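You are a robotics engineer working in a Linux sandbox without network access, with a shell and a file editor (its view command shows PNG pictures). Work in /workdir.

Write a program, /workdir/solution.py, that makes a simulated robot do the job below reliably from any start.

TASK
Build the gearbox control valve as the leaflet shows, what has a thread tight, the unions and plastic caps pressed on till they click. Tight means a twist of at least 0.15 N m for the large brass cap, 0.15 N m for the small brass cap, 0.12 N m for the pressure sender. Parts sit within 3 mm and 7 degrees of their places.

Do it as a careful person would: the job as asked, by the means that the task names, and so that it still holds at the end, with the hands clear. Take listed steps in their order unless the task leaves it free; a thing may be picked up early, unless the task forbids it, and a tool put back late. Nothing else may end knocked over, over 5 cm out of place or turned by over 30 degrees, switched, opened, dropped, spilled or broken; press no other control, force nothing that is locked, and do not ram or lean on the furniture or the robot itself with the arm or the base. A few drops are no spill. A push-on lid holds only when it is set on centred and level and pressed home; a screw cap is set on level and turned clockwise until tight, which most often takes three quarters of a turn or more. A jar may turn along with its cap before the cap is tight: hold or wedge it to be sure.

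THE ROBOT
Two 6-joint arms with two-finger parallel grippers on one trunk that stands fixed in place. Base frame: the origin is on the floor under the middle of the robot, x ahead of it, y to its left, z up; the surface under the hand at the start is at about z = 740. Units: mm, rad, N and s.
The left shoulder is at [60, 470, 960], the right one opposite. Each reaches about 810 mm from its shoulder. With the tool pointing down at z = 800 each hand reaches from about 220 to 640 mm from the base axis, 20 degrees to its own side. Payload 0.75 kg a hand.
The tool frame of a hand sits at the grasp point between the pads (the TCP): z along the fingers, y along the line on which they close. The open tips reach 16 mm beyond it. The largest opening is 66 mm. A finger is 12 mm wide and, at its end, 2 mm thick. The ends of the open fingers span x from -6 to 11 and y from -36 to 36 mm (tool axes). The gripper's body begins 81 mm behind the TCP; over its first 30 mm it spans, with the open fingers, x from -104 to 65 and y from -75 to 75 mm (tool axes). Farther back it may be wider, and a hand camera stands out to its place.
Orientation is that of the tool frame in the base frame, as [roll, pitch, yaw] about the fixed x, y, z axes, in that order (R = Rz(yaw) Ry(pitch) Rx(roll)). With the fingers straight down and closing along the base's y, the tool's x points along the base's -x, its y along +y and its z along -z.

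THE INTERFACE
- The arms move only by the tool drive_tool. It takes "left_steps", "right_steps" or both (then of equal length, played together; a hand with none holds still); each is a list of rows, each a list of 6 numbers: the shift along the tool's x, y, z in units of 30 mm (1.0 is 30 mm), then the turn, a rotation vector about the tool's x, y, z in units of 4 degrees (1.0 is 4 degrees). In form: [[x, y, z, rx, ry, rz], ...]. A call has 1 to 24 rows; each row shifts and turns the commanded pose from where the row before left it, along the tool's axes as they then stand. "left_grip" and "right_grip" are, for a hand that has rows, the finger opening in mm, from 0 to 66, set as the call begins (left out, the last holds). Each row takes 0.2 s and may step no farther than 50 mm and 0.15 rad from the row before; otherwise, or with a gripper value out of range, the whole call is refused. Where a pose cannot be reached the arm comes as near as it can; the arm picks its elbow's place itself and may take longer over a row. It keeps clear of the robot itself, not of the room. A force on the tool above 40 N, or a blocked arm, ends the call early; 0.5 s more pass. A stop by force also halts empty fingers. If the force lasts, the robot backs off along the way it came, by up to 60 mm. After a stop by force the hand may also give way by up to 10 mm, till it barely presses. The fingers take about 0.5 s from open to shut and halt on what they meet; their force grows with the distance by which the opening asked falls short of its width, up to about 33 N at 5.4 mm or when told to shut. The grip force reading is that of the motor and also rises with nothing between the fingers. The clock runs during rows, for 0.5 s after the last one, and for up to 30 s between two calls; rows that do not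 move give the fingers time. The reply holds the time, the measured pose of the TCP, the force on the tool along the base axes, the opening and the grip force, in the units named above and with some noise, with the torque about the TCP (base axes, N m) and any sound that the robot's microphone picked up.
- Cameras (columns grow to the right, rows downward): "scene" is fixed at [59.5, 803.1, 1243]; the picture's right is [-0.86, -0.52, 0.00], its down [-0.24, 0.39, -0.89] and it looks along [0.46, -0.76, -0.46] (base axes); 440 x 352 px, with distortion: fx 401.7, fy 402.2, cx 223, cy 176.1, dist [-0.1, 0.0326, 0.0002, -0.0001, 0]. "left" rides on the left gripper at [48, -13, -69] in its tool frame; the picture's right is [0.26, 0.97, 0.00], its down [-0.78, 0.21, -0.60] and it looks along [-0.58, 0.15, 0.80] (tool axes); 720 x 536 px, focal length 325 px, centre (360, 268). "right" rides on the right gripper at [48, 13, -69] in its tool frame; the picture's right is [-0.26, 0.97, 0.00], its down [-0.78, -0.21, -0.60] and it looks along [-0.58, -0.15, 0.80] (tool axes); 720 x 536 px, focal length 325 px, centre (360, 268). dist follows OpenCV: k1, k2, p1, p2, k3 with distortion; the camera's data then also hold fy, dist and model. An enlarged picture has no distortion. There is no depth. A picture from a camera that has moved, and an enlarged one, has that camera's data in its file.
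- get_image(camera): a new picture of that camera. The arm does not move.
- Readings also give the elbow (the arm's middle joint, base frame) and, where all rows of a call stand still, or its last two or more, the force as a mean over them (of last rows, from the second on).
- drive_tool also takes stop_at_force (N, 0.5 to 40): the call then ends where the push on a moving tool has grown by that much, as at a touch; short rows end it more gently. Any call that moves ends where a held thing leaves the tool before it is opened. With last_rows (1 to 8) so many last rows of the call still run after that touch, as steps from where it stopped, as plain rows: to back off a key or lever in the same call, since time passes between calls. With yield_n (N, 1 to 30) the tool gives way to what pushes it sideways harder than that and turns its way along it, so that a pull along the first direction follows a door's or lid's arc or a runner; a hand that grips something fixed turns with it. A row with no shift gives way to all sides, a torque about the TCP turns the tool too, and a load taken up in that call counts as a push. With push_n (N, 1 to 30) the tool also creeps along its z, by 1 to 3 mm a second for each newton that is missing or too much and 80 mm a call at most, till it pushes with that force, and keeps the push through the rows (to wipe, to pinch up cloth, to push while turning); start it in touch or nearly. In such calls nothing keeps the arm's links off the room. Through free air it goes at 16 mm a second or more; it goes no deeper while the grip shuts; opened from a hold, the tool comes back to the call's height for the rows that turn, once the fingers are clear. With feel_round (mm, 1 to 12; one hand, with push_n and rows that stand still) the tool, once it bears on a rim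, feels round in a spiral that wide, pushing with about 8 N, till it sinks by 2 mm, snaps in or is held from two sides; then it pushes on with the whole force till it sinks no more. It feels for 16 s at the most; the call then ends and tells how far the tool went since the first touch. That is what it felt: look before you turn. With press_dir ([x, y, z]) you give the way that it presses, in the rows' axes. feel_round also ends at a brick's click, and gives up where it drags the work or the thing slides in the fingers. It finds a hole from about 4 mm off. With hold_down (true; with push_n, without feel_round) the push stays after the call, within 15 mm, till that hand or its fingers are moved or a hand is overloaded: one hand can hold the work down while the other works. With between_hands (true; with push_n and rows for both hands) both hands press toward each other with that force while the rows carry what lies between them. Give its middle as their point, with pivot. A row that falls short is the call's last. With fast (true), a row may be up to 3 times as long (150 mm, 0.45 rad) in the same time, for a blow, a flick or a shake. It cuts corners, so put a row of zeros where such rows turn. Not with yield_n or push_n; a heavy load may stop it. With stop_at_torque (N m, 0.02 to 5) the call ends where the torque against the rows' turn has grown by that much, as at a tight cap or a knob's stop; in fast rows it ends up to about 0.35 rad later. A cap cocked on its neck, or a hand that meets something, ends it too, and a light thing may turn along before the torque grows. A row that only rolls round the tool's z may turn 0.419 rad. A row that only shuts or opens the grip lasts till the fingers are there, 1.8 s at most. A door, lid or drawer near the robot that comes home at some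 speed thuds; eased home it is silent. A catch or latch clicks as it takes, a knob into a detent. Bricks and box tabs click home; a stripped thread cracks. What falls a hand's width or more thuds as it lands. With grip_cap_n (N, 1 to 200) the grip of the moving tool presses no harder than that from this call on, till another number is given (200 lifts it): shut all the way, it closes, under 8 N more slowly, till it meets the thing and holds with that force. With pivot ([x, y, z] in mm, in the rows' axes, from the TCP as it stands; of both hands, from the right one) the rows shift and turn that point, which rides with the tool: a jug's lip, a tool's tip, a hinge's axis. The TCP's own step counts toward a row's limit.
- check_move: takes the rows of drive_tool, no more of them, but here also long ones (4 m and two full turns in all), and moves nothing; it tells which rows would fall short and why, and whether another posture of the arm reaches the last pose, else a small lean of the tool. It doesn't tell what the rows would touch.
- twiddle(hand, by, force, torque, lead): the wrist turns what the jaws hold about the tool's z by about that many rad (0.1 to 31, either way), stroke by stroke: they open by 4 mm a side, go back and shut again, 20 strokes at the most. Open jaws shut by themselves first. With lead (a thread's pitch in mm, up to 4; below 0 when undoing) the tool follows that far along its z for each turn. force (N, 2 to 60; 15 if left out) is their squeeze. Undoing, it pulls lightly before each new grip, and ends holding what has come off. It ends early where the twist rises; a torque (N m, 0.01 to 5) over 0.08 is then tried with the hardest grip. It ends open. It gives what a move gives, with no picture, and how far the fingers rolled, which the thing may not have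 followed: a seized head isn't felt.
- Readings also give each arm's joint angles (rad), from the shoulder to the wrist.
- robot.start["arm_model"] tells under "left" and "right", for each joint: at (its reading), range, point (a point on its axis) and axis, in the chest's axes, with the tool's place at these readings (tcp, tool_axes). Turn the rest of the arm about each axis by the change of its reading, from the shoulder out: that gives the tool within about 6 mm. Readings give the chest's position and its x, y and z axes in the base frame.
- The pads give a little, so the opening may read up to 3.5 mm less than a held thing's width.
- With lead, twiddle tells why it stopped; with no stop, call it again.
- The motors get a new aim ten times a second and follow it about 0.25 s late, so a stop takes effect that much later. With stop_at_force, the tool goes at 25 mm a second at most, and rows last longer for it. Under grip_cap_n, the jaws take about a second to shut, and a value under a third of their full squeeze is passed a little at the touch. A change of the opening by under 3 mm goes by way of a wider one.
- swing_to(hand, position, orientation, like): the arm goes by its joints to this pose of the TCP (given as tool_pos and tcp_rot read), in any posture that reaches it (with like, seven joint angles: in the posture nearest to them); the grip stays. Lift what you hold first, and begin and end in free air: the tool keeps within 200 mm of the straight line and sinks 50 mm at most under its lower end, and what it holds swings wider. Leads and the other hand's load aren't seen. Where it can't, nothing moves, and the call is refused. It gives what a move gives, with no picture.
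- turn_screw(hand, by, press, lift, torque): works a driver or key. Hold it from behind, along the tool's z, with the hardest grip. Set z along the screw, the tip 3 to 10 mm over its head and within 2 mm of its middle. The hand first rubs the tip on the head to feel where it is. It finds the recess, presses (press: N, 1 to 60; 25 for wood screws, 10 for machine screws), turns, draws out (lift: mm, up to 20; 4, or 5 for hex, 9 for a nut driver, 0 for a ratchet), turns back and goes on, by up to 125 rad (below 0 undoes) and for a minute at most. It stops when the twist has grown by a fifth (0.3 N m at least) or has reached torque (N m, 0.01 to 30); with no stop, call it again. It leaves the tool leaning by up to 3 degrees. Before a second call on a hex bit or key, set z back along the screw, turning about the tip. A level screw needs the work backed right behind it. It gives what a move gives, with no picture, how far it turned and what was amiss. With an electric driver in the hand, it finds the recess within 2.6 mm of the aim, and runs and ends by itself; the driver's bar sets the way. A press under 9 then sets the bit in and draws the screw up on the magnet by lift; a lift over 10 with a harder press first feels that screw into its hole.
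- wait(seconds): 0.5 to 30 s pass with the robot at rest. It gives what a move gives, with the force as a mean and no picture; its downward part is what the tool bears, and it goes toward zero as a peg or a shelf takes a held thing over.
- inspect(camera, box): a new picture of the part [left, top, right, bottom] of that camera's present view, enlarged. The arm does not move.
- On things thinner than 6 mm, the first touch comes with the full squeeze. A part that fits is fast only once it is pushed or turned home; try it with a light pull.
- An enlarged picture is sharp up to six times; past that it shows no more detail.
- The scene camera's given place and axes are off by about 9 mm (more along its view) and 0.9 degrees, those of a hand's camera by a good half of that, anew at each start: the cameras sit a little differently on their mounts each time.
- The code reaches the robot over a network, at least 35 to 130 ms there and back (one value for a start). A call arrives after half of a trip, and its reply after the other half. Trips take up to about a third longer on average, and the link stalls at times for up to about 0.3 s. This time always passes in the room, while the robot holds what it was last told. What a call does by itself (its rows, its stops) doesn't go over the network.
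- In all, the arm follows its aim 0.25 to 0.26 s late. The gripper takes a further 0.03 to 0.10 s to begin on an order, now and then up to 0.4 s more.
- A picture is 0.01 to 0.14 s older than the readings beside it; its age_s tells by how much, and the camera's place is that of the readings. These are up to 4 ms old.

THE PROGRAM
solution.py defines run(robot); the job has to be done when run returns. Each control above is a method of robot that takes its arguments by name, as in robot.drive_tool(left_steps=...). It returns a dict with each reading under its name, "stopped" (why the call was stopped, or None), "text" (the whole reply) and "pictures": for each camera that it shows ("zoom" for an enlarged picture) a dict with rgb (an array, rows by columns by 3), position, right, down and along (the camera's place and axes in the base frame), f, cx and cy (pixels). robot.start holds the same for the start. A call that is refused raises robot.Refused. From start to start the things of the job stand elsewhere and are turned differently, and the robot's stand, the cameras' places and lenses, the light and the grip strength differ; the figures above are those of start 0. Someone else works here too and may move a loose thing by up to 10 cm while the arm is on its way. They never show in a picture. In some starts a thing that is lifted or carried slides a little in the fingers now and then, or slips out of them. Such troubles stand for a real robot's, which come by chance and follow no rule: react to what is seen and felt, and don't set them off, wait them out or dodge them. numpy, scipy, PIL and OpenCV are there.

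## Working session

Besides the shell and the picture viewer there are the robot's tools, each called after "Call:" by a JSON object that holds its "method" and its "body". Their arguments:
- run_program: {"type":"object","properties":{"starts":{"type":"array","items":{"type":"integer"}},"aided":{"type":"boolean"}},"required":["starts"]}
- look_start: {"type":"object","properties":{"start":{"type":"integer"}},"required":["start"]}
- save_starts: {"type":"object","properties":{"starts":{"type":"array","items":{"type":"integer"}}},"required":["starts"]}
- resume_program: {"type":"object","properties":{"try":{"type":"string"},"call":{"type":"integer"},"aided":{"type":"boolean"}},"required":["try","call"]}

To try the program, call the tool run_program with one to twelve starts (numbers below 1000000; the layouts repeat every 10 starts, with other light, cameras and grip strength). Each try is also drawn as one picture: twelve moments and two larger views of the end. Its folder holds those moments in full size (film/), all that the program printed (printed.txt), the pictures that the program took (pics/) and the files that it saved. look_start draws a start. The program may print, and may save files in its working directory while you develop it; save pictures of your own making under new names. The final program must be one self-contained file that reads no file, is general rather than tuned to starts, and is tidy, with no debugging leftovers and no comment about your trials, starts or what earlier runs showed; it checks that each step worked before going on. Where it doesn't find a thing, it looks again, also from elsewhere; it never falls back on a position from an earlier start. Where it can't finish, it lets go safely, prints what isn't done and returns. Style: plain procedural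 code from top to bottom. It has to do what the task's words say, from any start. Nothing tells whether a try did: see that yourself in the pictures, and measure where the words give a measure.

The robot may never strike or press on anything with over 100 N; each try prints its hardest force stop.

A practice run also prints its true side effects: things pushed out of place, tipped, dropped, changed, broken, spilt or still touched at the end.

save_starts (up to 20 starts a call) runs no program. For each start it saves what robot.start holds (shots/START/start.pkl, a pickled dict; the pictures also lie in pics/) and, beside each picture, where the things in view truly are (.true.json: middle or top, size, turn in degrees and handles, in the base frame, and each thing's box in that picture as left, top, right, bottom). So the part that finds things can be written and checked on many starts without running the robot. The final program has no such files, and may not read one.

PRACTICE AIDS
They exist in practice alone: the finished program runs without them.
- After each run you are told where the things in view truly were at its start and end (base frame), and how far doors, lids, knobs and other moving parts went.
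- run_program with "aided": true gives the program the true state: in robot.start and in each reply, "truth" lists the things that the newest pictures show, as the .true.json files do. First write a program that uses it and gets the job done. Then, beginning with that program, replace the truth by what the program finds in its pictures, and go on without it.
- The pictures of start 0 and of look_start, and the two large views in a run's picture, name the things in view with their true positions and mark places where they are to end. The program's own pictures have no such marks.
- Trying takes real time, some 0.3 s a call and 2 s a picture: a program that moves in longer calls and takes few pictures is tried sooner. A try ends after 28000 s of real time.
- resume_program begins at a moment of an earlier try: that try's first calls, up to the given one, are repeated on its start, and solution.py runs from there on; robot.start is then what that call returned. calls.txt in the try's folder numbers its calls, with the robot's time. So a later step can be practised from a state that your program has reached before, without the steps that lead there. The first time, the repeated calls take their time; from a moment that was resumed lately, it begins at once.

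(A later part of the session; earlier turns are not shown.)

```bash
cd /workdir && cat src/10_arm.py
```

```text
"""Builds the gearbox control valve.

Units are mm, rad and N, except where a name says degrees. Poses are (position, rotation matrix) in the
base frame. The joint readings are off by some degrees, so both arms first calibrate themselves on the
valve block, the two boards and their own fingertips; all later poses are true ones.
"""
import cv2
import numpy as np
from scipy.optimize import least_squares
from scipy.spatial.transform import Rotation

HANDS = ("left", "right")
UP = np.array([0.0, 0.0, 1.0])
TABLE_Z = 740.0


class Trouble(Exception):
    """A step did not work."""


# ---------------------------------------------------------------- arm geometry

SHOULDER = {"left": np.array([60.0, 470.0, 960.0]), "right": np.array([60.0, -470.0, 960.0])}
UPPER_ARM, FOREARM, HAND_LENGTH = np.array([59.55, 0.0, 300.0]), 300.0, 199.8
JOINT_SIGN = {"left": np.array([-1, 1, 1, -1, 1, -1]), "right": np.ones(6)}
JOINT_STIFFNESS = np.array([43, 265, 227, 10.4, 37, 10.4])  # N m per rad
FULL_REACH = 582.0
ARM = {}
SOUNDS = []


def rot_z(angle):
    c, s = np.cos(angle), np.sin(angle)
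    return np.array([[c, -s, 0], [s, c, 0], [0, 0, 1.0]])


def rot_y(angle):
    c, s = np.cos(angle), np.sin(angle)
    return np.array([[c, 0, s], [0, 1.0, 0], [-s, 0, c]])


def rot(vector):
    return cv2.Rodrigues(np.asarray(vector, float))[0]


def rot_vector(R):
    return Rotation.from_matrix(R).as_rotvec()


def raised(pose, height):
    return pose[0] + height * UP, pose[1]


def leaning(yaw, lean):
    """Fingers down, but leaning so that they point away along yaw (both in degrees)."""
    return rot_z(np.radians(yaw)) @ rot_y(-np.radians(lean)) @ np.diag([-1.0, 1.0, -1.0])


def bearing(hand, point):
    """Direction from the shoulder to a point, in degrees."""
    return np.degrees(np.arctan2(point[1] - SHOULDER[hand][1], point[0] - SHOULDER[hand][0]))


def forward(hand, q):
    upper = rot_z(q[0]) @ rot_y(q[1])
    fore = upper @ rot_y(q[2])
    R = fore @ rot_z(q[3]) @ rot_y(q[4]) @ rot_z(q[5])
    return SHOULDER[hand] + upper @ UPPER_ARM + fore[:, 2] * FOREARM + R[:, 2] * HAND_LENGTH, R


def jacobian(hand, q):
    upper = rot_z(q[0]) @ rot_y(q[1])
    fore = upper @ rot_y(q[2])
    rolled = fore @ rot_z(q[3])
    along = (rolled @ rot_y(q[4]))[:, 2]
    wrist = along * HAND_LENGTH
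    elbow = wrist + fore[:, 2] * FOREARM
    shoulder = elbow + upper @ UPPER_ARM
    axes = np.array([UP, upper[:, 1], upper[:, 1], fore[:, 2], rolled[:, 1], along])
    return np.vstack([np.cross(axes, [shoulder, shoulder, elbow, wrist, wrist, wrist]).T, axes.T])


def stretch(hand, p, R):
    """Distance from the shoulder to the wrist."""
    return np.linalg.norm(p - R[:, 2] * HAND_LENGTH - SHOULDER[hand])


def inverse(hand, p, R):
    wrist = p - R[:, 2] * HAND_LENGTH - SHOULDER[hand]
    upper, kink = np.linalg.norm(UPPER_ARM), np.arctan2(UPPER_ARM[0], UPPER_ARM[2])
    bend = np.arccos(np.clip((wrist @ wrist - upper**2 - FOREARM**2) / (2 * upper * FOREARM), -1, 0.993))
    base = np.arctan2(wrist[1], wrist[0])
    lift = np.arctan2(np.hypot(wrist[0], wrist[1]), wrist[2]) - kink
    lift -= np.arctan2(FOREARM * np.sin(bend), upper + FOREARM * np.cos(bend))
    M = (rot_z(base) @ rot_y(lift + bend + kink)).T @ R
    return np.array([base, lift, bend + kink, np.arctan2(M[1, 2], M[0, 2]), np.arccos(np.clip(M[2, 2], -1, 1)),
                     np.arctan2(M[2, 1], -M[2, 0])])


def gravity_load(q):
    """Rough torque of the arm's own weight on each joint, in N m."""
    upper, fore = q[1] + 0.196, q[1] + q[2]
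    outward = np.sin(fore) * np.cos(q[4]) + np.cos(fore) * np.sin(q[4]) * np.cos(q[3])
    pitch = np.cos(fore) * np.sin(q[4]) + np.sin(fore) * np.cos(q[4]) * np.cos(q[3])
    elbow = 3.7 * np.sin(fore) + 0.8 * outward
    return np.array([0, 6.0 * np.sin(upper) + elbow, elbow, -0.8 * np.sin(fore) * np.sin(q[4]) * np.sin(q[3]), 0.8 * pitch, 0])


def true_joints(q, errors):
    """errors: 6 joint offsets, 6 sags per N m, then the camera mount's turn and shift."""
    return q + errors[:6] + errors[6:12] * gravity_load(q)


def true_pose(hand, q=None):
    return forward(hand, true_joints(ARM[hand]["q"] if q is None else q, ARM[hand]["errors"]))


def joints_for(hand, p, R):
    """The joint readings at which the tool truly has this pose."""
    wanted = q = inverse(hand, p, R)
    for _ in range(3):
        q = q + wanted - true_joints(q, ARM[hand]["errors"])
    return q


def refined_joints(hand, q, pose):
    """Joint angles near q that agree with a read pose, which has more digits."""
    p, R = forward(hand, q)
    weight = np.array([16, 16, 16, 1500, 1500, 1500])
    miss = np.r_[pose[0] - p, rot_vector(pose[1] @ R.T)] * weight
    A = np.vstack([jacobian(hand, q) * weight[:, None], np.eye(6) * 2500])
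    return q + np.linalg.lstsq(A, np.r_[miss, np.zeros(6)], rcond=None)[0]


def note_readings(reply):
    for hand in HANDS:
        q = np.array(reply[hand + "_joint angles"])[[0, 1, 3, 4, 5, 6]] * JOINT_SIGN[hand]
        pose = np.array(reply[hand + "_tool_pos"]), Rotation.from_euler("xyz", reply[hand + "_tcp_rot"]).as_matrix()
        ARM[hand].update(q=refined_joints(hand, q, pose), width=reply[hand + "_width"])
    if reply.get("heard"):
        SOUNDS.append(str(reply["heard"]))


def clicks():
    """How many catches have been heard to take, less those heard to come loose again."""
    return sum(sound.count("snap") + sound.count("click") - sound.count("pop") for sound in SOUNDS)


def awkwardness(hand, p, R):
    """Above 0 where the arm is overstretched or its wrist nearly straight or twisted far round."""
    q = inverse(hand, p, R)
    return max((stretch(hand, p, R) - FULL_REACH) / 50, 0.33 - q[4], abs(q[3]) - 2.0, abs(q[5]) - 2.7)


# ---------------------------------------------------------------- moving

def begin_arms(start):
    for hand in HANDS:
        p, R = forward(hand, np.array(start["arm_model"][hand]["at"])[[0, 1, 3, 4, 5, 6]] * JOINT_SIGN[hand])
        picture = start["pictures"][hand]
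        ARM[hand] = {"errors": np.zeros(18), "command": (p, R), "heading": np.zeros(6), "held": None,
                     "mount": (R.T @ (picture["position"] - p), R.T @ camera_axes(picture))}
    note_readings(start)


def joint_lag(q, heading):
    """Friction keeps each joint behind its command, by an amount that depends on the way it is going."""
    load = gravity_load(q)[1]
    lag = -heading * np.array([2.5, 0, 5.5, 1.5, 2.5, 2.5])
    lag[1] = np.interp(heading[1], [-1, 1], [4.2 * load - 2, 1.5 * load - 19])
    return lag / 1000


def drive(robot, hand, rows, grip=None, **options):
    if grip is not None:
        options[hand + "_grip"] = float(np.clip(grip, 0, 66))
    for first in range(0, len(rows), 24):
        reply = robot.drive_tool(**{hand + "_steps": rows[first:first + 24]}, **options)
        note_readings(reply)
        if reply["stopped"]:
            break
    if reply["stopped"]:
        ARM[hand]["command"] = forward(hand, ARM[hand]["q"])
    ARM[hand]["force"], ARM[hand]["torque"] = np.array(reply[hand + "_wrist_force"]), np.array(reply[hand + "_wrist_torque"])
    return reply


def send(robot, hand, commands, rest=1, **options):
    """Drives through a list of commanded poses."""
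    p, R = ARM[hand]["command"]
    rows = []
    for p_next, R_next in commands:
        turn = rot_vector(R.T @ R_next)
        parts = int(max(np.linalg.norm(p_next - p) / 48, np.linalg.norm(turn) / 0.14)) + 1
        shift = (p_next - p) / parts
        for _ in range(parts):
            rows.append((R.T @ shift / 30).tolist() + (np.degrees(turn) / parts / 4).tolist())
            R = R @ rot(turn / parts)
        p = p_next
    ARM[hand]["command"] = p, R
    return drive(robot, hand, rows + [[0.0] * 6] * rest, **options)


def point_jacobian(hand, q, point):
    q = true_joints(q, ARM[hand]["errors"])
    J = jacobian(hand, q)
    J[:3] += np.cross(J[3:].T, forward(hand, q)[1] @ point).T
    return J


def follow(robot, hand, path, press=None, **options):
    """Moves through a list of joint readings. press is (point of the tool, downward force) for a move in contact.
    In free air, what is missed at the end corrects the next move."""
    arm = ARM[hand]
    last, commands = arm["q"].copy(), []
    for q in path:
        moves = np.abs(q - last) > np.array([0.5, 1.5, 2, 3, 3, 3]) / 1000
        arm["heading"] = np.where(moves, np.sign(q - last), arm["heading"])
        last[moves] = q[moves]
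        beyond = 0 if press is None else -press[1] * point_jacobian(hand, q, press[0])[2] / 1000 / JOINT_STIFFNESS
        commands.append(forward(hand, q - joint_lag(q, arm["heading"]) + beyond))
    reply = send(robot, hand, commands, **options)
    if press is None:
        if reply["stopped"]:
            raise Trouble(f"the {hand} arm was stopped: {reply['stopped']}")
        (p, R), (p_meant, R_meant) = forward(hand, arm["q"]), forward(hand, path[-1])
        arm["command"] = arm["command"][0] + 0.7 * (p - p_meant), rot(0.6 * rot_vector(R @ R_meant.T)) @ arm["command"][1]
    return reply


def line(hand, start, end, step=20.0):
    turn = rot_vector(start[1].T @ end[1])
    count = int(max(np.linalg.norm(end[0] - start[0]) / step, np.linalg.norm(turn) / 0.09)) + 1
    return [joints_for(hand, start[0] + (end[0] - start[0]) * k / count, start[1] @ rot(turn * k / count)) for k in range(1, count + 1)]


def move(robot, hand, pose, step=20.0, **options):
    """A straight line to a true pose."""
    return follow(robot, hand, line(hand, true_pose(hand), pose, step), **options)


def travel(robot, hand, pose, height=0.0, **options):
    """A long way to a true pose: up to a height, across by turning the joints evenly, and down."""
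    start = true_pose(hand)
    first, last = [(np.r_[p[:2], max(p[2], height)], R) for p, R in (start, pose)]
    path = line(hand, start, first) if first[0][2] > start[0][2] + 3 else [ARM[hand]["q"]]
    q_first, q_last = path[-1], joints_for(hand, *last)
    count = int(max(np.linalg.norm(last[0] - first[0]) / 36, np.abs(q_last - q_first).max() / 0.11)) + 2
    for share in np.linspace(0, 1, count + 1)[1:]:
        p, R = true_pose(hand, q_first + (q_last - q_first) * share)
        path.append(joints_for(hand, np.r_[p[:2], max(p[2], min(first[0][2], last[0][2]))], R))
    if last[0][2] > pose[0][2]:
        path += line(hand, last, pose)
    return follow(robot, hand, path, **options)


def place_of(hand, point):
    p, R = true_pose(hand)
    return p + R @ point


def arm_axes(hand, point):
    """Columns: away from the shoulder, across the arm, up."""
    return rot_z(np.radians(bearing(hand, point)))


def steer(robot, hand, point, goal, step, slope=0.0):
    """One step of a point of the tool up or down, toward a line that rises from a goal and leans outward by slope.
    The step is a pure shift, since every small turn of the tool upsets its place by a millimetre."""
    arm, axes = ARM[hand], arm_axes(hand, goal)
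    out, across, height = axes.T @ (place_of(hand, point) - goal)
    sideways = -0.6 * across
    if abs(across) > 0.4 and np.sign(sideways) != arm["heading"][0]:
        arm["heading"][0] = np.sign(sideways)
        sideways += 1.4 * np.sign(sideways)
    outward = slope * step - (0.5 if slope else 0.15) * (out - slope * height)
    p, R = arm["command"]
    rows = 1 + int(abs(step) / 3)
    send(robot, hand, [(p + axes @ [outward, sideways, step] * k / rows, R) for k in range(1, rows + 1)], rest=0)


def lower(robot, hand, point, goal, slope=0.0, beyond=0.0):
    """Lets a point of the tool down to a goal, or a little beyond it, in small steps. False if it comes to bear first."""
    behind = 0.0
    for _ in range(int((place_of(hand, point)[2] - goal[2]) / 2) + 8):
        height = place_of(hand, point)[2] - goal[2] + beyond
        if height < 0.5:
            return True
        step = min(2.2, height + 0.6)
        steer(robot, hand, point, goal, -step, slope)
        behind = 0.7 * behind + step - (height - (place_of(hand, point)[2] - goal[2] + beyond))
        trace('lower', arm_axes(hand, goal).T @ (place_of(hand, point) - goal), ARM[hand]['force'][2], round(behind, 1), lags(hand)) #DEV
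        if behind > 2.5 and ARM[hand]["force"][2] > 3.5:
            break
    return False


def lift(robot, hand, point, height):
    """Draws a point of the tool straight up in small steps. False if it is held back."""
    start = place_of(hand, point)
    bear(robot, hand, point, raised(true_pose(hand), 3), -0.1)
    for _ in range(int(height / 4) + 6):
        trace('lift', arm_axes(hand, start).T @ (place_of(hand, point) - start), ARM[hand]['force'][2]) #DEV
        if place_of(hand, point)[2] > start[2] + height:
            return True
        if ARM[hand]["force"][2] < -12:
            break
        steer(robot, hand, point, start, 4.0)
    return False


def bear(robot, hand, point, pose, force, **options):
    """In contact, heads for a pose close by and presses down with a point of the tool.
    The elbow keeps still, as the friction would upset the force; the wrist makes up for it."""
    arm = ARM[hand]
    J, weight = point_jacobian(hand, arm["q"], point), np.array([1, 1, 1, 60, 60, 60])
    miss = np.r_[pose[0] + pose[1] @ point - place_of(hand, point), rot_vector(pose[1] @ true_pose(hand)[1].T)]
    change = np.linalg.lstsq(J * weight[:, None] * [1, 1, 0, 1, 1, 1], miss * weight, rcond=None)[0]
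    arm["heading"] = np.array([0, np.sign(force), 0, 0, 0, 0.0])
    q = arm["q"] + change - joint_lag(arm["q"], arm["heading"]) - force * J[2] / 1000 / JOINT_STIFFNESS
    return send(robot, hand, [forward(hand, q)], **options)


def sink(robot, hand, point, pose, force):
    """Presses the tool down toward a pose with no more than about that force, or till something clicks.
    Returns the height that is left."""
    push, resting, fallen, goal, heard = 0.1, 0, 0.0, pose[0] + pose[1] @ point, clicks()
    height = place_of(hand, point)[2] - goal[2]
    for _ in range(30):
        if height < 0.7 or resting == 2 or clicks() > heard:
            break
        if fallen > 1.5 and height > 7:
            follow(robot, hand, [joints_for(hand, *raised(pose, height - 5))], press=(point, push))
        else:
            bear(robot, hand, point, raised(pose, max(height - 2.5, 0)), push)
        fallen = height - (place_of(hand, point)[2] - goal[2])
        height -= fallen
        trace('sink', arm_axes(hand, goal).T @ (place_of(hand, point) - goal), 'push %.1f' % push, ARM[hand]['force'][2], lags(hand), np.degrees(rot_vector(true_pose(hand)[1] @ pose[1].T))) #DEV
        resting = resting + 1 if fallen < 0.3 and push >= force else 0
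        push = np.clip(push + (1 + push / 4 if fallen < 1 else min(3 - fallen, 0) / 2), 0.1, force)
    return height
```

```bash
cd /workdir && cat src/20_see.py
```

```text
# ---------------------------------------------------------------- fitting edge models to pictures
# An edge model is (points, tangents, polarity). Polarity +1 means that the picture is brighter to the
# right of the tangent, -1 darker, 0 either.

def camera_axes(picture):
    u, _, v = np.linalg.svd(np.array([picture["right"], picture["down"], picture["along"]]).T)
    return u @ v


def camera_mount(hand, errors=None):
    errors = ARM[hand]["errors"] if errors is None else errors
    p, R = ARM[hand]["mount"]
    return p + errors[15:18], rot(errors[12:15]) @ R


def camera_pose(view, errors=None):
    errors = ARM[view["hand"]]["errors"] if errors is None else errors
    return compose(forward(view["hand"], true_joints(view["q"], errors)), camera_mount(view["hand"], errors))


def compose(outer, inner):
    return outer[0] + outer[1] @ inner[0], outer[1] @ inner[1]


def relative(frame, pose):
    return frame[1].T @ (pose[0] - frame[0]), frame[1].T @ pose[1]


def make_view(hand, picture):
    rgb = picture["rgb"].astype(np.float32)
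    return {"hand": hand, "q": ARM[hand]["q"], "width": ARM[hand]["width"], "f": picture["f"],
            "centre": np.array([picture["cx"], picture["cy"]]) - 0.5, "rgb": rgb, "smooth": cv2.GaussianBlur(rgb, (0, 0), 0.8)}


def look(robot, hand):
    view = make_view(hand, robot.get_image(camera=hand)["pictures"][hand])
    view["hidden"] = finger_mask(view)
    return view


def project(view, pose, points):
    """Pixels and depths of a thing's points; pose is the thing's pose in the camera's frame."""
    seen = points @ pose[1].T + pose[0]
    depth = np.maximum(seen[:, 2], 1.0)
    return seen[:, :2] / depth[:, None] * view["f"] + view["centre"], depth


def segment(a, b, count, polarity=0):
    a, b = np.array(a, float), np.array(b, float)
    points = a + np.outer((np.arange(count) + 0.5) / count, b - a)
    return points, np.tile((b - a) / np.linalg.norm(b - a), (count, 1)), np.full(count, polarity)


def circle(centre, radius, count, polarity=0):
    a = np.arange(count) * 2 * np.pi / count
    return centre + radius * np.c_[np.cos(a), np.sin(a), 0 * a], np.c_[-np.sin(a), np.cos(a), 0 * a], np.full(count, polarity)


def joined(edges):
    return tuple(np.concatenate(column) for column in zip(*edges))


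def some(edges, keep):
    return tuple(column[keep] for column in edges)


def outline(view, pose, edges):
    """The edges that fall in the free part of the picture, with their pixels and normals there."""
    pixels, depth = project(view, pose, edges[0])
    height, width = view["rgb"].shape[:2]
    keep = (depth > 15) & (pixels > 4).all(1) & (pixels < [width - 5, height - 5]).all(1)
    if "hidden" in view:
        keep[keep] = ~view["hidden"][pixels[keep, 1].astype(int), pixels[keep, 0].astype(int)]
    edges, pixels = some(edges, keep), pixels[keep]
    tangent = project(view, pose, edges[0] + 0.1 * edges[1])[0] - pixels
    tangent /= np.linalg.norm(tangent, axis=1)[:, None] + 1e-12
    return edges, pixels, np.c_[-tangent[:, 1], tangent[:, 0]]


def sample(image, pixels):
    pixels = pixels.astype(np.float32)
    return cv2.remap(image, pixels[..., 0], pixels[..., 1], cv2.INTER_LINEAR, borderMode=cv2.BORDER_REPLICATE)


def nearest_edges(view, pixels, normals, polarity, reach):
    """Distance along each normal to the best edge within reach, and that edge's strength."""
    steps = np.arange(-reach - 1, reach + 1.01, 0.5)
    line = pixels[:, None] + normals[:, None] * steps[None, :, None]
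    aside = np.c_[-normals[:, 1], normals[:, 0]][:, None]
    profile = sum(sample(view["smooth"], line + aside * k) for k in (-1, 0, 1)) / 3
    slope, steps = profile[:, 2:] - profile[:, :-2], steps[1:-1]
    strength = np.where(polarity[:, None] == 0, np.sqrt((slope**2).mean(2) + 3 * slope.var(2)), slope.mean(2) * polarity[:, None])
    middle = strength[:, 1:-1]
    peak = (middle >= strength[:, 2:]) & (middle > strength[:, :-2])
    merit = peak * np.sqrt(np.maximum(middle, 0)) * np.exp(-0.5 * (steps[1:-1] / (0.8 * reach))**2)
    best, row = merit.argmax(1) + 1, np.arange(len(pixels))
    a, b, c = strength[row, best - 1], strength[row, best], strength[row, best + 1]
    return steps[best] + np.clip(0.25 * (a - c) / np.minimum(a - 2 * b + c, -1e-6), -0.5, 0.5), b * (merit.max(1) > 0)


def nudged(pose, change):
    """A pose shifted and turned in its own axes."""
    return pose[0] + pose[1] @ change[:3], pose[1] @ rot(change[3:])


def difference(pose, other):
    p, R = relative(pose, other)
    return np.r_[p, rot_vector(R)]


def fit_edges(shots, pose, doubt, reaches, expected=None):
    """Fits a thing's pose. shots are (view, camera pose, edge model as a function of the camera's place in the
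    thing's frame); doubt is how far the six pose values may lie from the expected ones, in the thing's axes.
    Returns the pose, the share and the number of edge points that agree, and their information matrix."""
    expected = pose if expected is None else expected
    stiffness = np.diag(1 / np.array(doubt, float)**2)
    share, count, information = 0.0, 0, np.zeros((6, 6))
    for reach in reaches:
        matches, total = [], 0
        for view, camera, model in shots:
            edges, pixels, normals = outline(view, relative(camera, pose), model(relative(pose, camera)[0]))
            total += len(pixels)
            if len(pixels):
                distance, strength = nearest_edges(view, pixels, normals, edges[2], reach)
                good = strength > 2.0
                matches.append((view, camera, edges[0][good], (pixels + normals * distance[:, None])[good], normals[good]))
        if sum(len(match[2]) for match in matches) < 8:
            return pose, 0.0, 0, np.zeros((6, 6))
        for _ in range(4):
            misses, slopes = [], []
            for view, camera, points, found, normals in matches:
                p, R = relative(camera, pose)
                pixels, depth = project(view, (p, R), points)
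                pull = np.c_[normals * view["f"], -((pixels - view["centre"]) * normals).sum(1)] / depth[:, None] @ R
                misses.append(((found - pixels) * normals).sum(1))
                slopes.append(np.c_[pull, np.cross(points, pull)])
            miss, slope = np.concatenate(misses), np.vstack(slopes)
            weight = 1 / (1 + (miss / max(0.4, reach / 4))**2) / max(1.0, reach / 3)**2
            information = slope.T @ (slope * weight[:, None])
            pull = slope.T @ (miss * weight) + stiffness @ difference(pose, expected)
            pose = nudged(pose, np.linalg.solve(information + stiffness, pull))
        count = int((np.abs(miss) < 0.9).sum())
        share = count / total
    return pose, share, count, information


def edge_scores(view, pose, edges, shifts):
    """How well the edges match the picture for each shift of the thing (in its own axes), from 0 to 1."""
    if "slopes" not in view:
        light = cv2.GaussianBlur(np.sqrt(view["rgb"] + 4), (0, 0), 1.3)
        across, down = cv2.Sobel(light, -1, 1, 0), cv2.Sobel(light, -1, 0, 1)
        view["slopes"] = np.dstack([(across**2).sum(2), (down**2).sum(2), (across * down).sum(2), 1 - view["hidden"]]).astype(np.float32)
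    pixels = project(view, pose, edges[0])[0]
    tangent = project(view, pose, edges[0] + 0.1 * edges[1])[0] - pixels
    u, v = (tangent / (np.linalg.norm(tangent, axis=1)[:, None] + 1e-12)).T
    pixels = project(view, pose, (edges[0] + shifts[:, None]).reshape(-1, 3))[0].reshape(len(shifts), -1, 2)
    xx, yy, xy, free = sample(view["slopes"], np.clip(pixels, -9, 9999)).transpose(2, 0, 1)
    free = free * ((pixels > 2) & (pixels < np.array(view["rgb"].shape[1::-1]) - 3)).all(2)
    crosswise, lengthwise = xx * v**2 + yy * u**2 - 2 * xy * u * v, xx * u**2 + yy * v**2 + 2 * xy * u * v
    match = np.maximum(crosswise - 4 * lengthwise, 0) / (crosswise + lengthwise + 1.5)
    return (match * free).sum(1) / (free.sum(1) + 0.15 * len(u))


def best_shifts(scores, shifts, apart, count):
    chosen = []
    for _ in range(count):
        chosen.append(shifts[scores.argmax()])
        scores = np.where(np.linalg.norm(shifts - chosen[-1], axis=1) < apart, -1, scores)
    return chosen


# ---------------------------------------------------------------- the fingers as the camera sees them

def finger_edges(width, eye):
    edges = []
    for side in (-1, 1):
        near, far, back, outer, outer_end = [
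            (x, side * (width / 2 + y), z)
            for x, y, z in ((8.55, -0.04, 16), (-1.6, -0.04, 16), (-18.96, 4.84, -32.85), (8.14, 1.91, 16), (15.05, 16.88, -17.85))]
        edges.append(segment(outer, outer_end, 25, -side))
        if width / 2 - side * eye[1] > 6:
            edges += [segment(far, back, 25, side), some(segment(near, far, 10, side), slice(1, -1))]
    return joined(edges)


def finger_mask(view):
    """The pixels that the fingers cover, and a little more."""
    mask = np.zeros(view["rgb"].shape[:2], np.uint8)
    tool = relative(camera_mount(view["hand"]), (np.zeros(3), np.eye(3)))
    tip = [(8.55, 0, 16), (-1.6, 0, 16), (8.14, 1.9, 16), (-30, 8, -64), (21, 30, -48), (20, 4, -40)]
    knuckle = [(20, 1, -40), (27, 3, -48), (27, 40, -48), (22, 60, -60), (25, 1, -66), (-30, 8, -64), (-30, 60, -64)]
    for side in (-1, 1):
        for corners in (tip, knuckle):
            points = np.array([(x, side * (view["width"] / 2 + y), z) for x, y, z in corners])
            pixels = np.clip(project(view, tool, points)[0], -20000, 20000)
            cv2.fillConvexPoly(mask, cv2.convexHull(pixels.astype(np.int32)), 1)
    margin = 2 * int(3 * view["f"] / 325) + 1
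    return cv2.dilate(mask, np.ones((margin, margin), np.uint8)) > 0


def fit_fingers(views):
    """The tool's pose in the camera's frame, from pictures of the fingers at different openings."""
    nominal = relative(ARM[views[0]["hand"]]["mount"], (np.zeros(3), np.eye(3)))
    shifts = np.mgrid[-16:17:2, -14:15:1, -16:17:2].reshape(3, -1).T
    score = np.zeros(len(shifts))
    for view in views:
        light = cv2.GaussianBlur(np.log(view["rgb"].mean(2) + 10), (0, 0), 2.5)
        gradient = np.dstack([cv2.Sobel(light, -1, 1, 0), cv2.Sobel(light, -1, 0, 1)])
        edges, _, normals = outline(view, nominal, finger_edges(view["width"], ARM[view["hand"]]["mount"][0]))
        pixels = project(view, nominal, (edges[0] + shifts[:, None]).reshape(-1, 3))[0].reshape(len(shifts), -1, 2)
        score += (sample(gradient, pixels) * normals * edges[2][:, None]).sum((1, 2))
    origin = (np.zeros(3), np.eye(3))
    shots = [(view, origin, lambda eye, width=view["width"]: finger_edges(width, eye)) for view in views]
    guess = nudged(nominal, np.r_[shifts[score.argmax()], 0, 0, 0])
    return fit_edges(shots, guess, [8, 8, 8, 0.01, 0.01, 0.01], (10, 6, 3, 2), nominal)


# ---------------------------------------------------------------- the block and the boards
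# Their frames lie on their top faces, with x along the block's front to its right end and y to the rear.

BLOCK_HEIGHT, BOARD_HEIGHT = 55.0, 18.0
PORTS = {  # x, y, height of the rim, radius of the bore
    "spool": (-70, -12, 0, 11.2), "in": (0, -25, 0, 8.75), "out": (52, -25, 0, 6.15), "sender": (76, 22, 0, 7.15),
    "large": (-26, 22, 8, 10.2), "small": (28, 23, 8, 7.2)}
BOARD_SIZE = {"left board": (100.0, 100.0), "right board": (100.0, 100.0)}
FIXTURE_HEIGHT = {"block": BLOCK_HEIGHT, "left board": BOARD_HEIGHT, "right board": BOARD_HEIGHT}
FIXTURES = {}  # x, y, z, yaw of each
SIGHTINGS = []


def fixture_pose(name, values=None):
    values = FIXTURES[name] if values is None else values
    return values[:3], rot_z(values[3])


def block_edges(eye):
    edges = [circle(np.array([x, y, z]), radius, 28, 1) for x, y, z, radius in PORTS.values()]
    edges += [segment((-50, -45, 0), (90, -45, 0), 30), segment((95, -40, 0), (95, 40, 0), 20),
              segment((90, 45, 0), (-90, 45, 0), 36), segment((-95, 40, 0), (-95, -20, 0), 16)]
    if eye[1] < -65:
        label = [(-23.9, -45, -31.5), (76, -45, -31.5), (76, -45, -11.85), (-23.9, -45, -11.85)]
        edges += [segment(label[k], label[(k + 1) % 4], 5 if k % 2 else 14, 1) for k in range(4)]
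    return joined(edges)


def board_edges(name, eye):
    x, y = BOARD_SIZE[name]
    corners = [(-x, -y, 0), (x, -y, 0), (x, y, 0), (-x, y, 0)]
    return joined([some(segment(corners[k], corners[(k + 1) % 4], 50), slice(3, -3)) for k in range(4)])


def fixture_model(name):
    return block_edges if name == "block" else lambda eye: board_edges(name, eye)


def from_above(view, image, height, corner, size, cell):
    """A picture resampled on a level grid (rows along x), and where that is in plain view."""
    x, y = np.meshgrid(corner[0] + cell * np.arange(size[0]), corner[1] + cell * np.arange(size[1]), indexing="ij")
    world = relative(camera_pose(view), (np.zeros(3), np.eye(3)))
    pixels, depth = project(view, world, np.c_[x.ravel(), y.ravel(), np.full(x.size, height)])
    pixels = np.clip(pixels, -50, 2000).reshape(*x.shape, 2)
    seen = (depth.reshape(x.shape) > 20) & (pixels > 2).all(2) & (pixels < np.array(image.shape[1::-1]) - 3).all(2)
    return sample(image, pixels), seen & (sample(view["hidden"].astype(np.float32), pixels) < 0.5)


def tint(view):
    """Logarithms of red and blue against green, relative to the table's colour."""
    light = np.log(view["smooth"] + 4) - np.log(ARM[view["hand"]]["table colour"] + 4)
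    return light[..., 0] - light[..., 1], light[..., 2] - light[..., 1]


def fixture_guesses(view, name):
    """The likeliest places of a board (a wooden square) or of the block (six dark holes) in a picture."""
    cell, half = 2.0, 66
    corner, size = (250, -550 if name == "right board" else -200), (260, 420)
    height = TABLE_Z + FIXTURE_HEIGHT[name]
    red, blue = tint(view)
    if name == "block":
        light = np.log(view["rgb"].mean(2) + 4)
        top, seen = from_above(view, light, height, corner, size, cell)
        grey = from_above(view, ((red > 0.08) & (red < 0.45) & (blue > -0.1)).astype(np.float32), height, corner, size, cell)[0]
        pits = cv2.morphologyEx(cv2.GaussianBlur(top, (0, 0), 1.2), cv2.MORPH_BLACKHAT, np.ones((15, 15), np.uint8))
        evidence = cv2.dilate(np.minimum(cv2.GaussianBlur(pits, (0, 0), 1.5), 0.6) * seen, np.ones((3, 3), np.uint8))
        evidence *= cv2.blur(grey, (15, 15))
    else:
        wood, seen = from_above(view, ((red > 0.3) & (red < 0.85) & (blue < -0.1)).astype(np.float32), height, corner, size, cell)
        evidence = (2 * wood - 1) * seen
    x, y = np.mgrid[-half:half + 1, -half:half + 1] * cell
    guesses = []
    for yaw in np.radians(np.arange(-150, -29, 4) if name == "block" else np.arange(-134, -45, 4)):
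        along, across = np.cos(yaw) * x + np.sin(yaw) * y, np.cos(yaw) * y - np.sin(yaw) * x
        for scale in (0.92, 1.0, 1.08):
            if name == "block":
                shape = sum(np.hypot(along - scale * px, across - scale * py) < 3 for px, py, _, _ in PORTS.values())
                shape = shape / shape.sum() - 1.0 * (inside := (np.abs(along) < 90) & (np.abs(across) < 40)) / inside.sum()
            else:
                out = np.maximum(np.abs(along) - scale * BOARD_SIZE[name][0], np.abs(across) - scale * BOARD_SIZE[name][1])
                shape = 1.0 * (out < 0) - 2.0 * ((out > 0) & (out < 16))
            score = cv2.filter2D(evidence.astype(np.float32), -1, shape.astype(np.float32), borderType=cv2.BORDER_CONSTANT)
            if name != "block":
                side = corner[1] + cell * np.arange(size[1]) > 100
                score[:, side != (name == "left board")] = -1e9
            i, j = np.unravel_index(score.argmax(), score.shape)
            eye = camera_pose(view)[0]
            place = eye + (np.array([corner[0] + cell * i, corner[1] + cell * j, height]) - eye) / scale
            guesses.append((score[i, j], (place, rot_z(yaw))))
    return [pose for _, pose in sorted(guesses, key=lambda guess: -guess[0])[:8]]


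def sight_fixture(view, name, loose=False):
    """Fits the block or a board in a picture and keeps the result for the calibration. True if it was found."""
    camera = camera_pose(view)
    shots = [(view, camera, fixture_model(name))]
    if loose or name not in FIXTURES:
        fits = [fit_edges(shots, guess, [20, 20, 20, 0.1, 0.1, 0.1], (14, 10, 6, 3, 2)) for guess in fixture_guesses(view, name)]
    else:
        fits = [fit_edges(shots, fixture_pose(name), [4, 4, 4, 0.03, 0.03, 0.03], reaches) for reaches in ((10, 6, 3, 2), (4, 2, 2))]
    pose, share, count, information = max(fits, key=lambda fit: fit[2])
    if share < 0.6 or count < (110 if name == "block" else 80):
        return False
    if name not in FIXTURES:
        FIXTURES[name] = np.r_[pose[0][:2], TABLE_Z + FIXTURE_HEIGHT[name], np.arctan2(pose[1][1, 0], pose[1][0, 0])]
    SIGHTINGS.append({"hand": view["hand"], "q": view["q"], "name": name, "pose": relative(camera, pose),
                      "weight": weight_of(information, [0.15, 0.15, 0.15, 0.002, 0.002, 0.001])})
    return True


def weight_of(information, floor):
    """The matrix that turns a pose difference into residuals, trusting no value to less than its floor."""
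    covariance = np.linalg.inv(information + 1e-6 * np.eye(6)) + np.diag(np.square(floor))
    return np.linalg.cholesky(np.linalg.inv(covariance)).T


def calibrate():
    """Solves for the errors of both arms and the places of the fixtures from all sightings so far."""
    names = list(FIXTURES)
    usual = np.r_[np.zeros(6), 0, 0, 0.0003, 0.0045, 0.002, 0, np.zeros(6)]
    spread = np.r_[0.03, 0.02, 0.02, 0.06, 0.03, 0.06, 1e-5, 0.0003, 0.0006, 0.003, 0.003, 1e-5, [0.008] * 3, [8] * 3]

    def residuals(x):
        errors = dict(zip(HANDS, x[:36].reshape(2, 18)))
        places = dict(zip(names, x[36:].reshape(-1, 4)))
        out = [(errors[hand] - usual) / spread for hand in HANDS]
        out += [[(places[name][2] - TABLE_Z - FIXTURE_HEIGHT[name]) / 0.3] for name in names]
        for hand in HANDS:
            tool, weight = ARM[hand]["fingers"]
            out.append(weight @ difference(tool, relative(camera_mount(hand, errors[hand]), (np.zeros(3), np.eye(3)))))
        for seen in SIGHTINGS:
            predicted = relative(camera_pose(seen, errors[seen["hand"]]), fixture_pose(seen["name"], places[seen["name"]]))
            miss = seen["weight"] @ difference(seen["pose"], predicted)
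            out.append(miss / (1 + miss @ miss / 25)**0.25)
        return np.concatenate(out)

    x = np.concatenate([ARM[hand]["errors"] for hand in HANDS] + [FIXTURES[name] for name in names])
    x = least_squares(residuals, x, x_scale="jac", max_nfev=12).x
    for k, hand in enumerate(HANDS):
        ARM[hand]["errors"] = x[18 * k:18 * k + 18]
    FIXTURES.update(zip(names, x[36:].reshape(-1, 4)))
```

```bash
cd /workdir && cat src/30_survey.py src/40_parts.py src/50_handle.py
```

```text
# ---------------------------------------------------------------- survey and calibration

CLEAR_Z = 875.0
PARK = {"left": (np.array([330.0, 300.0, 900.0]), leaning(-25, 0)), "right": (np.array([330.0, -300.0, 900.0]), leaning(25, 0))}
SEARCH_POSES = {  # TCP, yaw, lean
    ("left", "block"): [((400, 170, 980), -15, 27), ((420, 120, 940), -25, 25), ((380, 200, 930), -25, 20), ((440, 160, 960), -5, 25)],
    ("left", "left board"): [((380, 330, 1000), -5, 22), ((420, 380, 960), -10, 10), ((400, 300, 940), 15, 15)],
    ("right", "right board"): [((380, -200, 1000), 10, 22), ((420, -240, 960), 25, 15), ((400, -160, 940), 5, 20)],
    ("right", "block"): [((380, -60, 960), 40, 30), ((410, -40, 920), 35, 32), ((360, -20, 930), 30, 30)]}
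CALIBRATION_VIEWS = {  # fixture, yaw off the arm's bearing, lean, distance of the camera
    "left": [("block", 35, 30, 190), ("block", -20, 15, 190), ("block", 10, 35, 150), ("block", 30, 10, 160), ("block", -10, 30, 170),
             ("left board", -25, 25, 210), ("left board", 25, 5, 220), ("left board", 0, 35, 200)],
    "right": [("block", -25, 35, 210), ("block", 10, 35, 230), ("right board", -30, 30, 210), ("right board", 25, 10, 210),
              ("right board", -10, 5, 230), ("right board", 15, 35, 190)]}


def viewing_pose(hand, target, yaw, lean, distance):
    """A pose within reach that shows the target above the fingertips."""
    ray = np.array([-0.33, 0.09 if hand == "left" else -0.09, 0.94])
    choices = []
    for other_lean in range(0, 42, 2):
        for farther in range(0, 200, 20):
            R = leaning(bearing(hand, target) + yaw, other_lean)
            p = target - R @ (ARM[hand]["mount"][0] + ray * (distance + farther))
            p[2] = max(p[2], CLEAR_Z)
            choices.append((1000 * max(awkwardness(hand, p, R), 0) + abs(other_lean - lean) + farther / 2, (p, R)))
    return min(choices, key=lambda choice: choice[0])[1]


def find_fingers(robot, hand):
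    for shift in ((0, 0, -50), (-30, 30, -30), (0, -60, -40)):
        views = []
        for opening in (30, 66):
            travel(robot, hand, (PARK[hand][0] + shift, PARK[hand][1]), grip=opening, rest=4)
            views.append(make_view(hand, robot.get_image(camera=hand)["pictures"][hand]))
        pose, share, _, information = fit_fingers(views)
        if share > 0.8:
            ARM[hand]["fingers"] = pose, weight_of(information, [0.1, 0.05, 0.1, 0.004, 0.002, 0.002])
            ARM[hand]["table colour"] = np.median(views[0]["rgb"][10:120].reshape(-1, 3), 0)
            return
    raise Trouble(f"the {hand} camera does not show its fingers")


def find_fixture(robot, hand, name):
    for p, yaw, lean in SEARCH_POSES[hand, name]:
        travel(robot, hand, (np.array(p, float), leaning(yaw, lean)), rest=2)
        if sight_fixture(look(robot, hand), name, loose=True):
            calibrate()
            return
    raise Trouble(f"the {hand} camera does not find the {name}")


def survey(robot):
    for hand in ("right", "left"):
        find_fingers(robot, hand)
    calibrate()
    for hand in HANDS:
        find_fixture(robot, hand, hand + " board")
        find_fixture(robot, hand, "block")
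        found = 0
        for name, yaw, lean, distance in CALIBRATION_VIEWS[hand]:
            travel(robot, hand, viewing_pose(hand, FIXTURES[name][:3], yaw, lean, distance), CLEAR_Z, rest=2)
            view = look(robot, hand)
            if sight_fixture(view, name) or sight_fixture(view, name, loose=True):
                found += 1
                calibrate()
        if found < 3:
            raise Trouble(f"the {hand} arm could not be calibrated")
        travel(robot, hand, PARK[hand])


# ---------------------------------------------------------------- the parts
# A part's frame has its origin in the middle of its foot and z along its axis. A profile lists (radius, height)
# from the foot up and on to the bore, if the top is open; a hexagon is (width across flats, from, to).

PARTS = {
    "piston": {"grip": (17, 20), "slot": ("left board", 66, 66, 0),
               "profile": [(10, 0.6), (10, 5), (10, 6.8), (10, 15.4), (10, 17), (10, 21), (9, 22)]},
    "ball": {"grip": (9.5, 14), "slot": ("left board", 66, -66, 7), "profile": [(7, 0), (7, 14)]},
    "yellow spring": {"grip": (27, 19), "slot": ("left board", 0, 0, -14), "profile": [(9.5, 0), (9.5, 34), (7.6, 34)]},
    "green spring": {"grip": (27, 14), "slot": ("left board", 66, 0, -14), "profile": [(7, 0), (7, 34), (5.2, 34)]},
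    "large brass cap": {"grip": (14, 32), "slot": ("right board", -66, 66, 0), "period": 60, "hexagon": (32, 0, 20), "profile": [(15, 20), (15, 24), (14.2, 25)]},
    "small brass cap": {"grip": (14, 25), "slot": ("right board", 0, 66, 0), "period": 60, "hexagon": (25, 0, 20), "profile": [(11.5, 20), (11.5, 24), (10.8, 25)]},
    "pressure sender": {"grip": (27, 20), "slot": ("right board", 66, 66, -8), "hexagon": (22, 8, 16),
                        "profile": [(7, 0), (7, 8), (10, 16), (10, 31), (9.2, 32)]},
    "strainer": {"grip": (23, 17), "slot": ("left board", 0, -66, 0),
                 "profile": [(8.5, 0), (8.5, 3), (8.1, 3), (8.1, 25.5), (8.5, 25.5), (8.5, 29), (5, 29)]},
    "inlet union": {"grip": (28, 14), "slot": ("right board", -66, 0, -10),
                    "profile": [(8.5, 0), (8.5, 10), (12.5, 10), (12.5, 18), (7, 18.5), (7, 32.5), (5, 34)]},
    "outlet union": {"grip": (28, 10), "slot": ("right board", 0, 0, -10),
                     "profile": [(6, 0), (6, 10), (10, 10), (10, 18), (5, 18.5), (5, 32.5), (3, 34)]},
    "yellow dust cap": {"grip": (15.5, 22), "slot": ("right board", -66, -66, 0), "profile": [(9.5, 0), (9.5, 14), (11, 14), (11, 17)]},
    "blue dust cap": {"grip": (15.5, 18), "slot": ("right board", 0, -66, 0), "profile": [(7.5, 0), (7.5, 14), (9, 14), (9, 17)]},
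    "spool": {"grip": (50, 14), "slot": ("left board", -66, 66, -14),
              "profile": [(11, 0), (11, 31), (15, 31), (15, 36), (7, 36.8), (7, 61)]},
    "lever": {"grip": (10, 28), "slot": ("left board", -66, 0, 0), "profile": [(14, 0), (14, 12), (7.3, 12)]},
    "black cap": {"grip": (11, 22), "slot": ("left board", 0, 66, 0), "profile": [(11, 0), (11, 15), (10, 17)]}}


def inside_part(part, points):
    """Whether points lie well within the part, its bore taken as filled."""
    radii, heights = np.array(part["profile"], float).T
    radius, z = np.hypot(points[..., 0], points[..., 1]), points[..., 2]
    limit = np.interp(z, heights + 1e-3 * np.arange(len(heights)), radii)
    inside = (z > heights[0] + 0.1) & (z < heights[-1] - 0.1) & (radius < limit - 0.2)
    if "hexagon" in part:
        flats, low, high = part["hexagon"]
        angle = np.arctan2(points[..., 1], points[..., 0]) % (np.pi / 3) - np.pi / 6
        inside |= (z > low + 0.1) & (z < high - 0.1) & (radius * np.cos(angle) < flats / 2 - 0.8)
    return inside


def part_edges(name, eye, above=-1.0):
    """The part's rims and outlines that an eye can see, leaving out what lies lower on it than above."""
    part = PARTS[name]
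    if name == "ball":
        sight = eye - 7 * UP
        distance = np.linalg.norm(sight)
        points, tangents, polarity = circle(UP * 49 / distance, 7 * np.sqrt(1 - 49 / distance**2), 48)
        turn = rot_z(np.arctan2(sight[1], sight[0])) @ rot_y(np.arccos(sight[2] / distance))
        return points @ turn.T + 7 * UP, tangents @ turn.T, polarity
    edges = [circle(z * UP, radius, int(4 * radius) + 8) for radius, z in part["profile"]]
    azimuth, distance = np.arctan2(eye[1], eye[0]), max(np.hypot(eye[0], eye[1]), 1e-6)
    for (radius, low), (upper_radius, high) in zip(part["profile"], part["profile"][1:]):
        if radius == upper_radius and high - low > 2 and distance > radius:
            for side in (-1, 1):
                out = rot_z(azimuth + side * np.arccos(radius / distance))[:, 0] * radius
                edges.append(segment(out + low * UP, out + high * UP, int(high - low)))
    if "hexagon" in part:
        flats, low, high = part["hexagon"]
        corners = [rot_z(k * np.pi / 3)[:, 0] * flats / np.sqrt(3) for k in range(7)]
        for corner, following in zip(corners, corners[1:]):
            edges += [segment(corner + z * UP, following + z * UP, 10) for z in (low, high - 0.5)]
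            edges.append(segment(corner * 0.99 + (low + 1) * UP, corner * 0.99 + (high - 1) * UP, int(high - low)))
    if name == "lever":
        edges += [segment((x, -14, LEVER_ARM[2]), (x, -LEVER_ARM[1], LEVER_ARM[2]), 30) for x in (-LEVER_ARM[0], LEVER_ARM[0])]
    edges = joined(edges)
    edges = some(edges, edges[0][:, 2] >= above)
    sight = eye - edges[0]
    sight /= np.linalg.norm(sight, axis=1)[:, None]
    rays = edges[0][:, None] + sight[:, None] * np.r_[0.8:8:0.8, 8:60:2.0][:, None]
    return some(edges, ~inside_part(part, rays).any(1))


LEVER_ARM = (8.0, 68.0, 6.0)  # half its width, its length from the hub's axis, the height of its top


def part_height(name):
    return PARTS[name]["profile"][-1][1]


def slot_pose(name):
    board, *place = PARTS[name]["slot"]
    return compose(fixture_pose(board), (np.array(place, float), np.eye(3)))


def covered(view, things):
    """A copy of a view in which what lies behind these parts, given as (name, pose), is left out."""
    mask = np.zeros(view["hidden"].shape, np.uint8)
    for name, pose in things:
        part = PARTS[name]
        rings = sorted(part["profile"] + [(part["hexagon"][0] * 0.58, z) for z in part["hexagon"][1:]] if "hexagon" in part else part["profile"],
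                       key=lambda ring: ring[1])
        solids = [np.vstack([circle(z * UP, radius + 1, 16)[0] for radius, z in pair]) for pair in zip(rings, rings[1:])]
        if name == "lever":
            solids.append(np.array([(x, y, z) for x in (-9, 9) for y in (0, -LEVER_ARM[1]) for z in (0, LEVER_ARM[2])]))
        for points in solids:
            pixels, depth = project(view, relative(camera_pose(view), pose), points)
            if depth.min() > 5:
                cv2.fillConvexPoly(mask, cv2.convexHull(pixels.astype(np.int32)), 1)
    return {key: view[key] for key in view if key != "slopes"} | {"hidden": view["hidden"] | (mask > 0)}


# ---------------------------------------------------------------- handling

PAD = np.array([2.5, 0.0, 11.0])
TIP_CORNERS = np.array([[8.55, 0.0, 16.0], [-1.6, 0.0, 16.0]])
MOST_LEAN = 40
PLACES = {}  # pose and floor height of the parts that stand elsewhere than in their slots


def yaw_of(R):
    return np.degrees(np.arctan2(R[1, 0], R[0, 0]))


def grip_pose(name, foot, yaw, lean):
    R = leaning(yaw, lean)
    return foot + PARTS[name]["grip"][0] * UP - R @ PAD, R


def carrying_height(name):
    return max(CLEAR_Z, 850 + PARTS[name]["grip"][0])


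def hold_still(robot, hand, rows, **options):
    return drive(robot, hand, [[0.0] * 6] * rows, **options)


def grip_strain(hand, name, foot, yaw, lean, sweep=0):
    """The awkwardness of holding a part at a place, above and beyond it, and of turning it either way by sweep."""
    beyond = arm_axes(hand, foot) @ [8, 0, 25]
    poses = [grip_pose(name, foot + shift, yaw + turn, lean) for shift, turn in ((beyond, 0), (0, -sweep), (0, 0), (0, sweep))]
    return max([0] + [awkwardness(hand, *pose) for pose in poses])


def grip_yaws(hand, name, pose):
    """The yaws in which the fingers can close on a part, the easiest first."""
    straight, period = bearing(hand, pose[0]), PARTS[name].get("period")
    if name == "lever":
        return yaw_of(pose[1]) + 90 + np.array([0, -10, 10, -20, 20])
    if period is None:
        return straight + np.array([0, -10, 10, -20, 20, -30, 30, -45, 45, -60, 60])
    first = (yaw_of(pose[1]) - straight + period / 2) % period - period / 2
    return straight + np.array(sorted(first + period * np.arange(-1, 2), key=abs))


def plan_grip(hand, name, source, target, sweep=0):
    """How a hand can take a part and bring it to a target pose: the strain, the least lean, the yaws at both ends."""
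    plans = []
    for lean in range(8, MOST_LEAN + 1, 2):
        takings = [(grip_strain(hand, name, source[0], yaw, lean), yaw) for yaw in grip_yaws(hand, name, source)]
        if name == "lever":
            turn = yaw_of(source[1].T @ target[1])
            plans += [(strain + grip_strain(hand, name, target[0], yaw + turn, lean), lean, yaw, yaw + turn) for strain, yaw in takings]
        else:
            yaws = bearing(hand, target[0]) + np.array([0, -10, 10, -20, 20, -30, 30])
            settings = [(grip_strain(hand, name, target[0], yaw, lean, sweep), yaw) for yaw in yaws]
            taking, setting = (min(choices, key=lambda choice: choice[0]) for choices in (takings, settings))
            plans.append((taking[0] + setting[0], lean, taking[1], setting[1]))
        if min(plan[0] for plan in plans) == 0:
            break
    return min(plans, key=lambda plan: plan[:2])


def part_shot(view, name, above):
    return view, camera_pose(view), lambda eye: part_edges(name, eye, above)


def locate(view, name, pose, above):
    """Finds an upright part within some millimetres of a pose. Returns its pose and how well it matches."""
    camera = camera_pose(view)
    shifts = np.mgrid[-12:12.1:0.6, -12:12.1:0.6, 0:1].reshape(3, -1).T
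    scores = edge_scores(view, relative(camera, pose), part_edges(name, relative(pose, camera)[0], above), shifts)
    fits = [fit_edges([part_shot(view, name, above)], nudged(pose, np.r_[shift, 0, 0, 0]), [2, 2, 0.5, 0.005, 0.005, 0.1], (3, 2, 2))
            for shift in best_shifts(scores, shifts, 1.5, 3)]
    return max(fits, key=lambda fit: fit[2])[:2]


def holds(hand, name):
    return -4.5 < ARM[hand]["width"] - PARTS[name]["grip"][1] < 1.8


def find_in_hand(view, name):
    """Finds the part between the fingers, also if it has slid or tipped there. Returns its pose in the tool's frame."""
    hand = view["hand"]
    held, camera = ARM[hand]["held"], camera_mount(hand)
    tilt = 1e-4 if name == "ball" else 0.01
    shots = [(view, camera, lambda eye: part_edges(name, eye))]
    best = fit_edges(shots, held, [1, 1, 1, tilt, tilt, 0.05], (5, 3, 2))
    slides = np.mgrid[-8:8.1:0.8, 0:1, -6:14.1:0.8].reshape(3, -1).T
    guesses = []
    for tip in np.radians([0] if name == "ball" else np.arange(-24, 25, 4)):
        pose = PAD + rot_y(tip) @ (held[0] - PAD), rot_y(tip) @ held[1]
        scores = edge_scores(view, relative(camera, pose), part_edges(name, relative(pose, camera)[0]), slides @ pose[1])
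        guesses.append((scores.max(), (pose[0] + slides[scores.argmax()], pose[1])))
    fits = [fit_edges(shots, pose, [1, 1, 1, 3 * tilt, 3 * tilt, 0.05], (5, 3, 2)) for _, pose in sorted(guesses, key=lambda guess: -guess[0])[:3]]
    slid = max(fits, key=lambda fit: fit[2])
    say('  in hand', dd(held, best[0]), round(best[1], 2), best[2], 'slid', dd(held, slid[0]), round(slid[1], 2), slid[2]) #DEV
    if slid[2] > 1.15 * best[2] + 5:
        best = slid
    if not holds(hand, name) or best[1] < 0.25:
        raise Trouble(f"the {name} is not seen between the fingers")
    ARM[hand]["held"] = best[0]
    return best[0]


def take(robot, hand, name, pose, floor, yaw, lean):
    """Picks up an upright part that stands about at a pose, sunk into a floor of that height or on it."""
    (height, width), above = PARTS[name]["grip"], floor - pose[0][2] - 0.5
    travel(robot, hand, raised(grip_pose(name, pose[0], yaw, lean), 35), CLEAR_Z, grip=width + 18, rest=2)
    far = look(robot, hand)
    seen, share = locate(far, name, pose, above)
    say('  seen', dd(pose, seen), round(share, 2), truth(robot, name)) #DEV
    if share < 0.4:
        raise Trouble(f"the {name} is not where it was")
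    if "period" in PARTS[name] or name == "lever":
        yaw += yaw_of(pose[1].T @ seen[1])
    grip = grip_pose(name, seen[0], yaw, lean)
    move(robot, hand, raised(grip, 18), step=9)
    move(robot, hand, raised(grip, 8), step=5)
    first = seen #DEV
    shots = [part_shot(view, name, above) for view in (far, look(robot, hand))]
    seen, share = fit_edges(shots, seen, [2, 2, 1.5, 0.003, 0.003, 0.1], (5, 3, 2))[:2]
    say('  seen twice', dd(first, seen), round(share, 2)) #DEV
    lower(robot, hand, PAD, seen[0] + height * UP, beyond=-0.8)
    hold_still(robot, hand, 4, grip=0)
    state(robot, hand, '  shut', grip_pose(name, seen[0], yaw, lean)) #DEV
    if not holds(hand, name):
        hold_still(robot, hand, 3, grip=width + 14)
        raise Trouble(f"the fingers did not close well on the {name}")
    held = ARM[hand]["held"] = relative(true_pose(hand), seen)
    held[0][1] -= (held[0] + height * held[1][:, 2])[1]
    if not lift(robot, hand, held[0], above + 4):
        let_go(robot, hand, name)
        raise Trouble(f"the {name} does not come up")


def holding_pose(held, foot, yaw):
    """The tool's pose that brings the held part upright with its foot at a place."""
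    axis = held[1][:, 2]
    R = leaning(yaw, np.degrees(np.arctan2(-axis[0], -axis[2])))
    R = rot(np.cross(R @ axis, UP)) @ R
    return foot - R @ held[0], R


def let_go(robot, hand, name):
    bear(robot, hand, ARM[hand]["held"][0], true_pose(hand), 0)
    hold_still(robot, hand, 3, grip=PARTS[name]["grip"][1] + 12)
    ARM[hand]["held"] = None


def stand_on_table(robot, hand, name, foot, yaw):
    travel(robot, hand, holding_pose(ARM[hand]["held"], foot + 22 * UP, yaw), carrying_height(name), rest=2)
    held = find_in_hand(look(robot, hand), name)
    say('  carried', truth(robot, name)) #DEV
    move(robot, hand, holding_pose(held, foot + 8 * UP, yaw), step=7)
    lower(robot, hand, held[0], foot - 8 * UP)
    p, R = compose(true_pose(hand), held)
    say('  stood', p - foot, ARM[hand]['force']) #DEV
    PLACES[name] = (np.r_[p[:2], TABLE_Z], rot_z(np.radians(yaw_of(R)))), TABLE_Z
    let_go(robot, hand, name)
    move(robot, hand, raised(true_pose(hand), 24), step=6)
```

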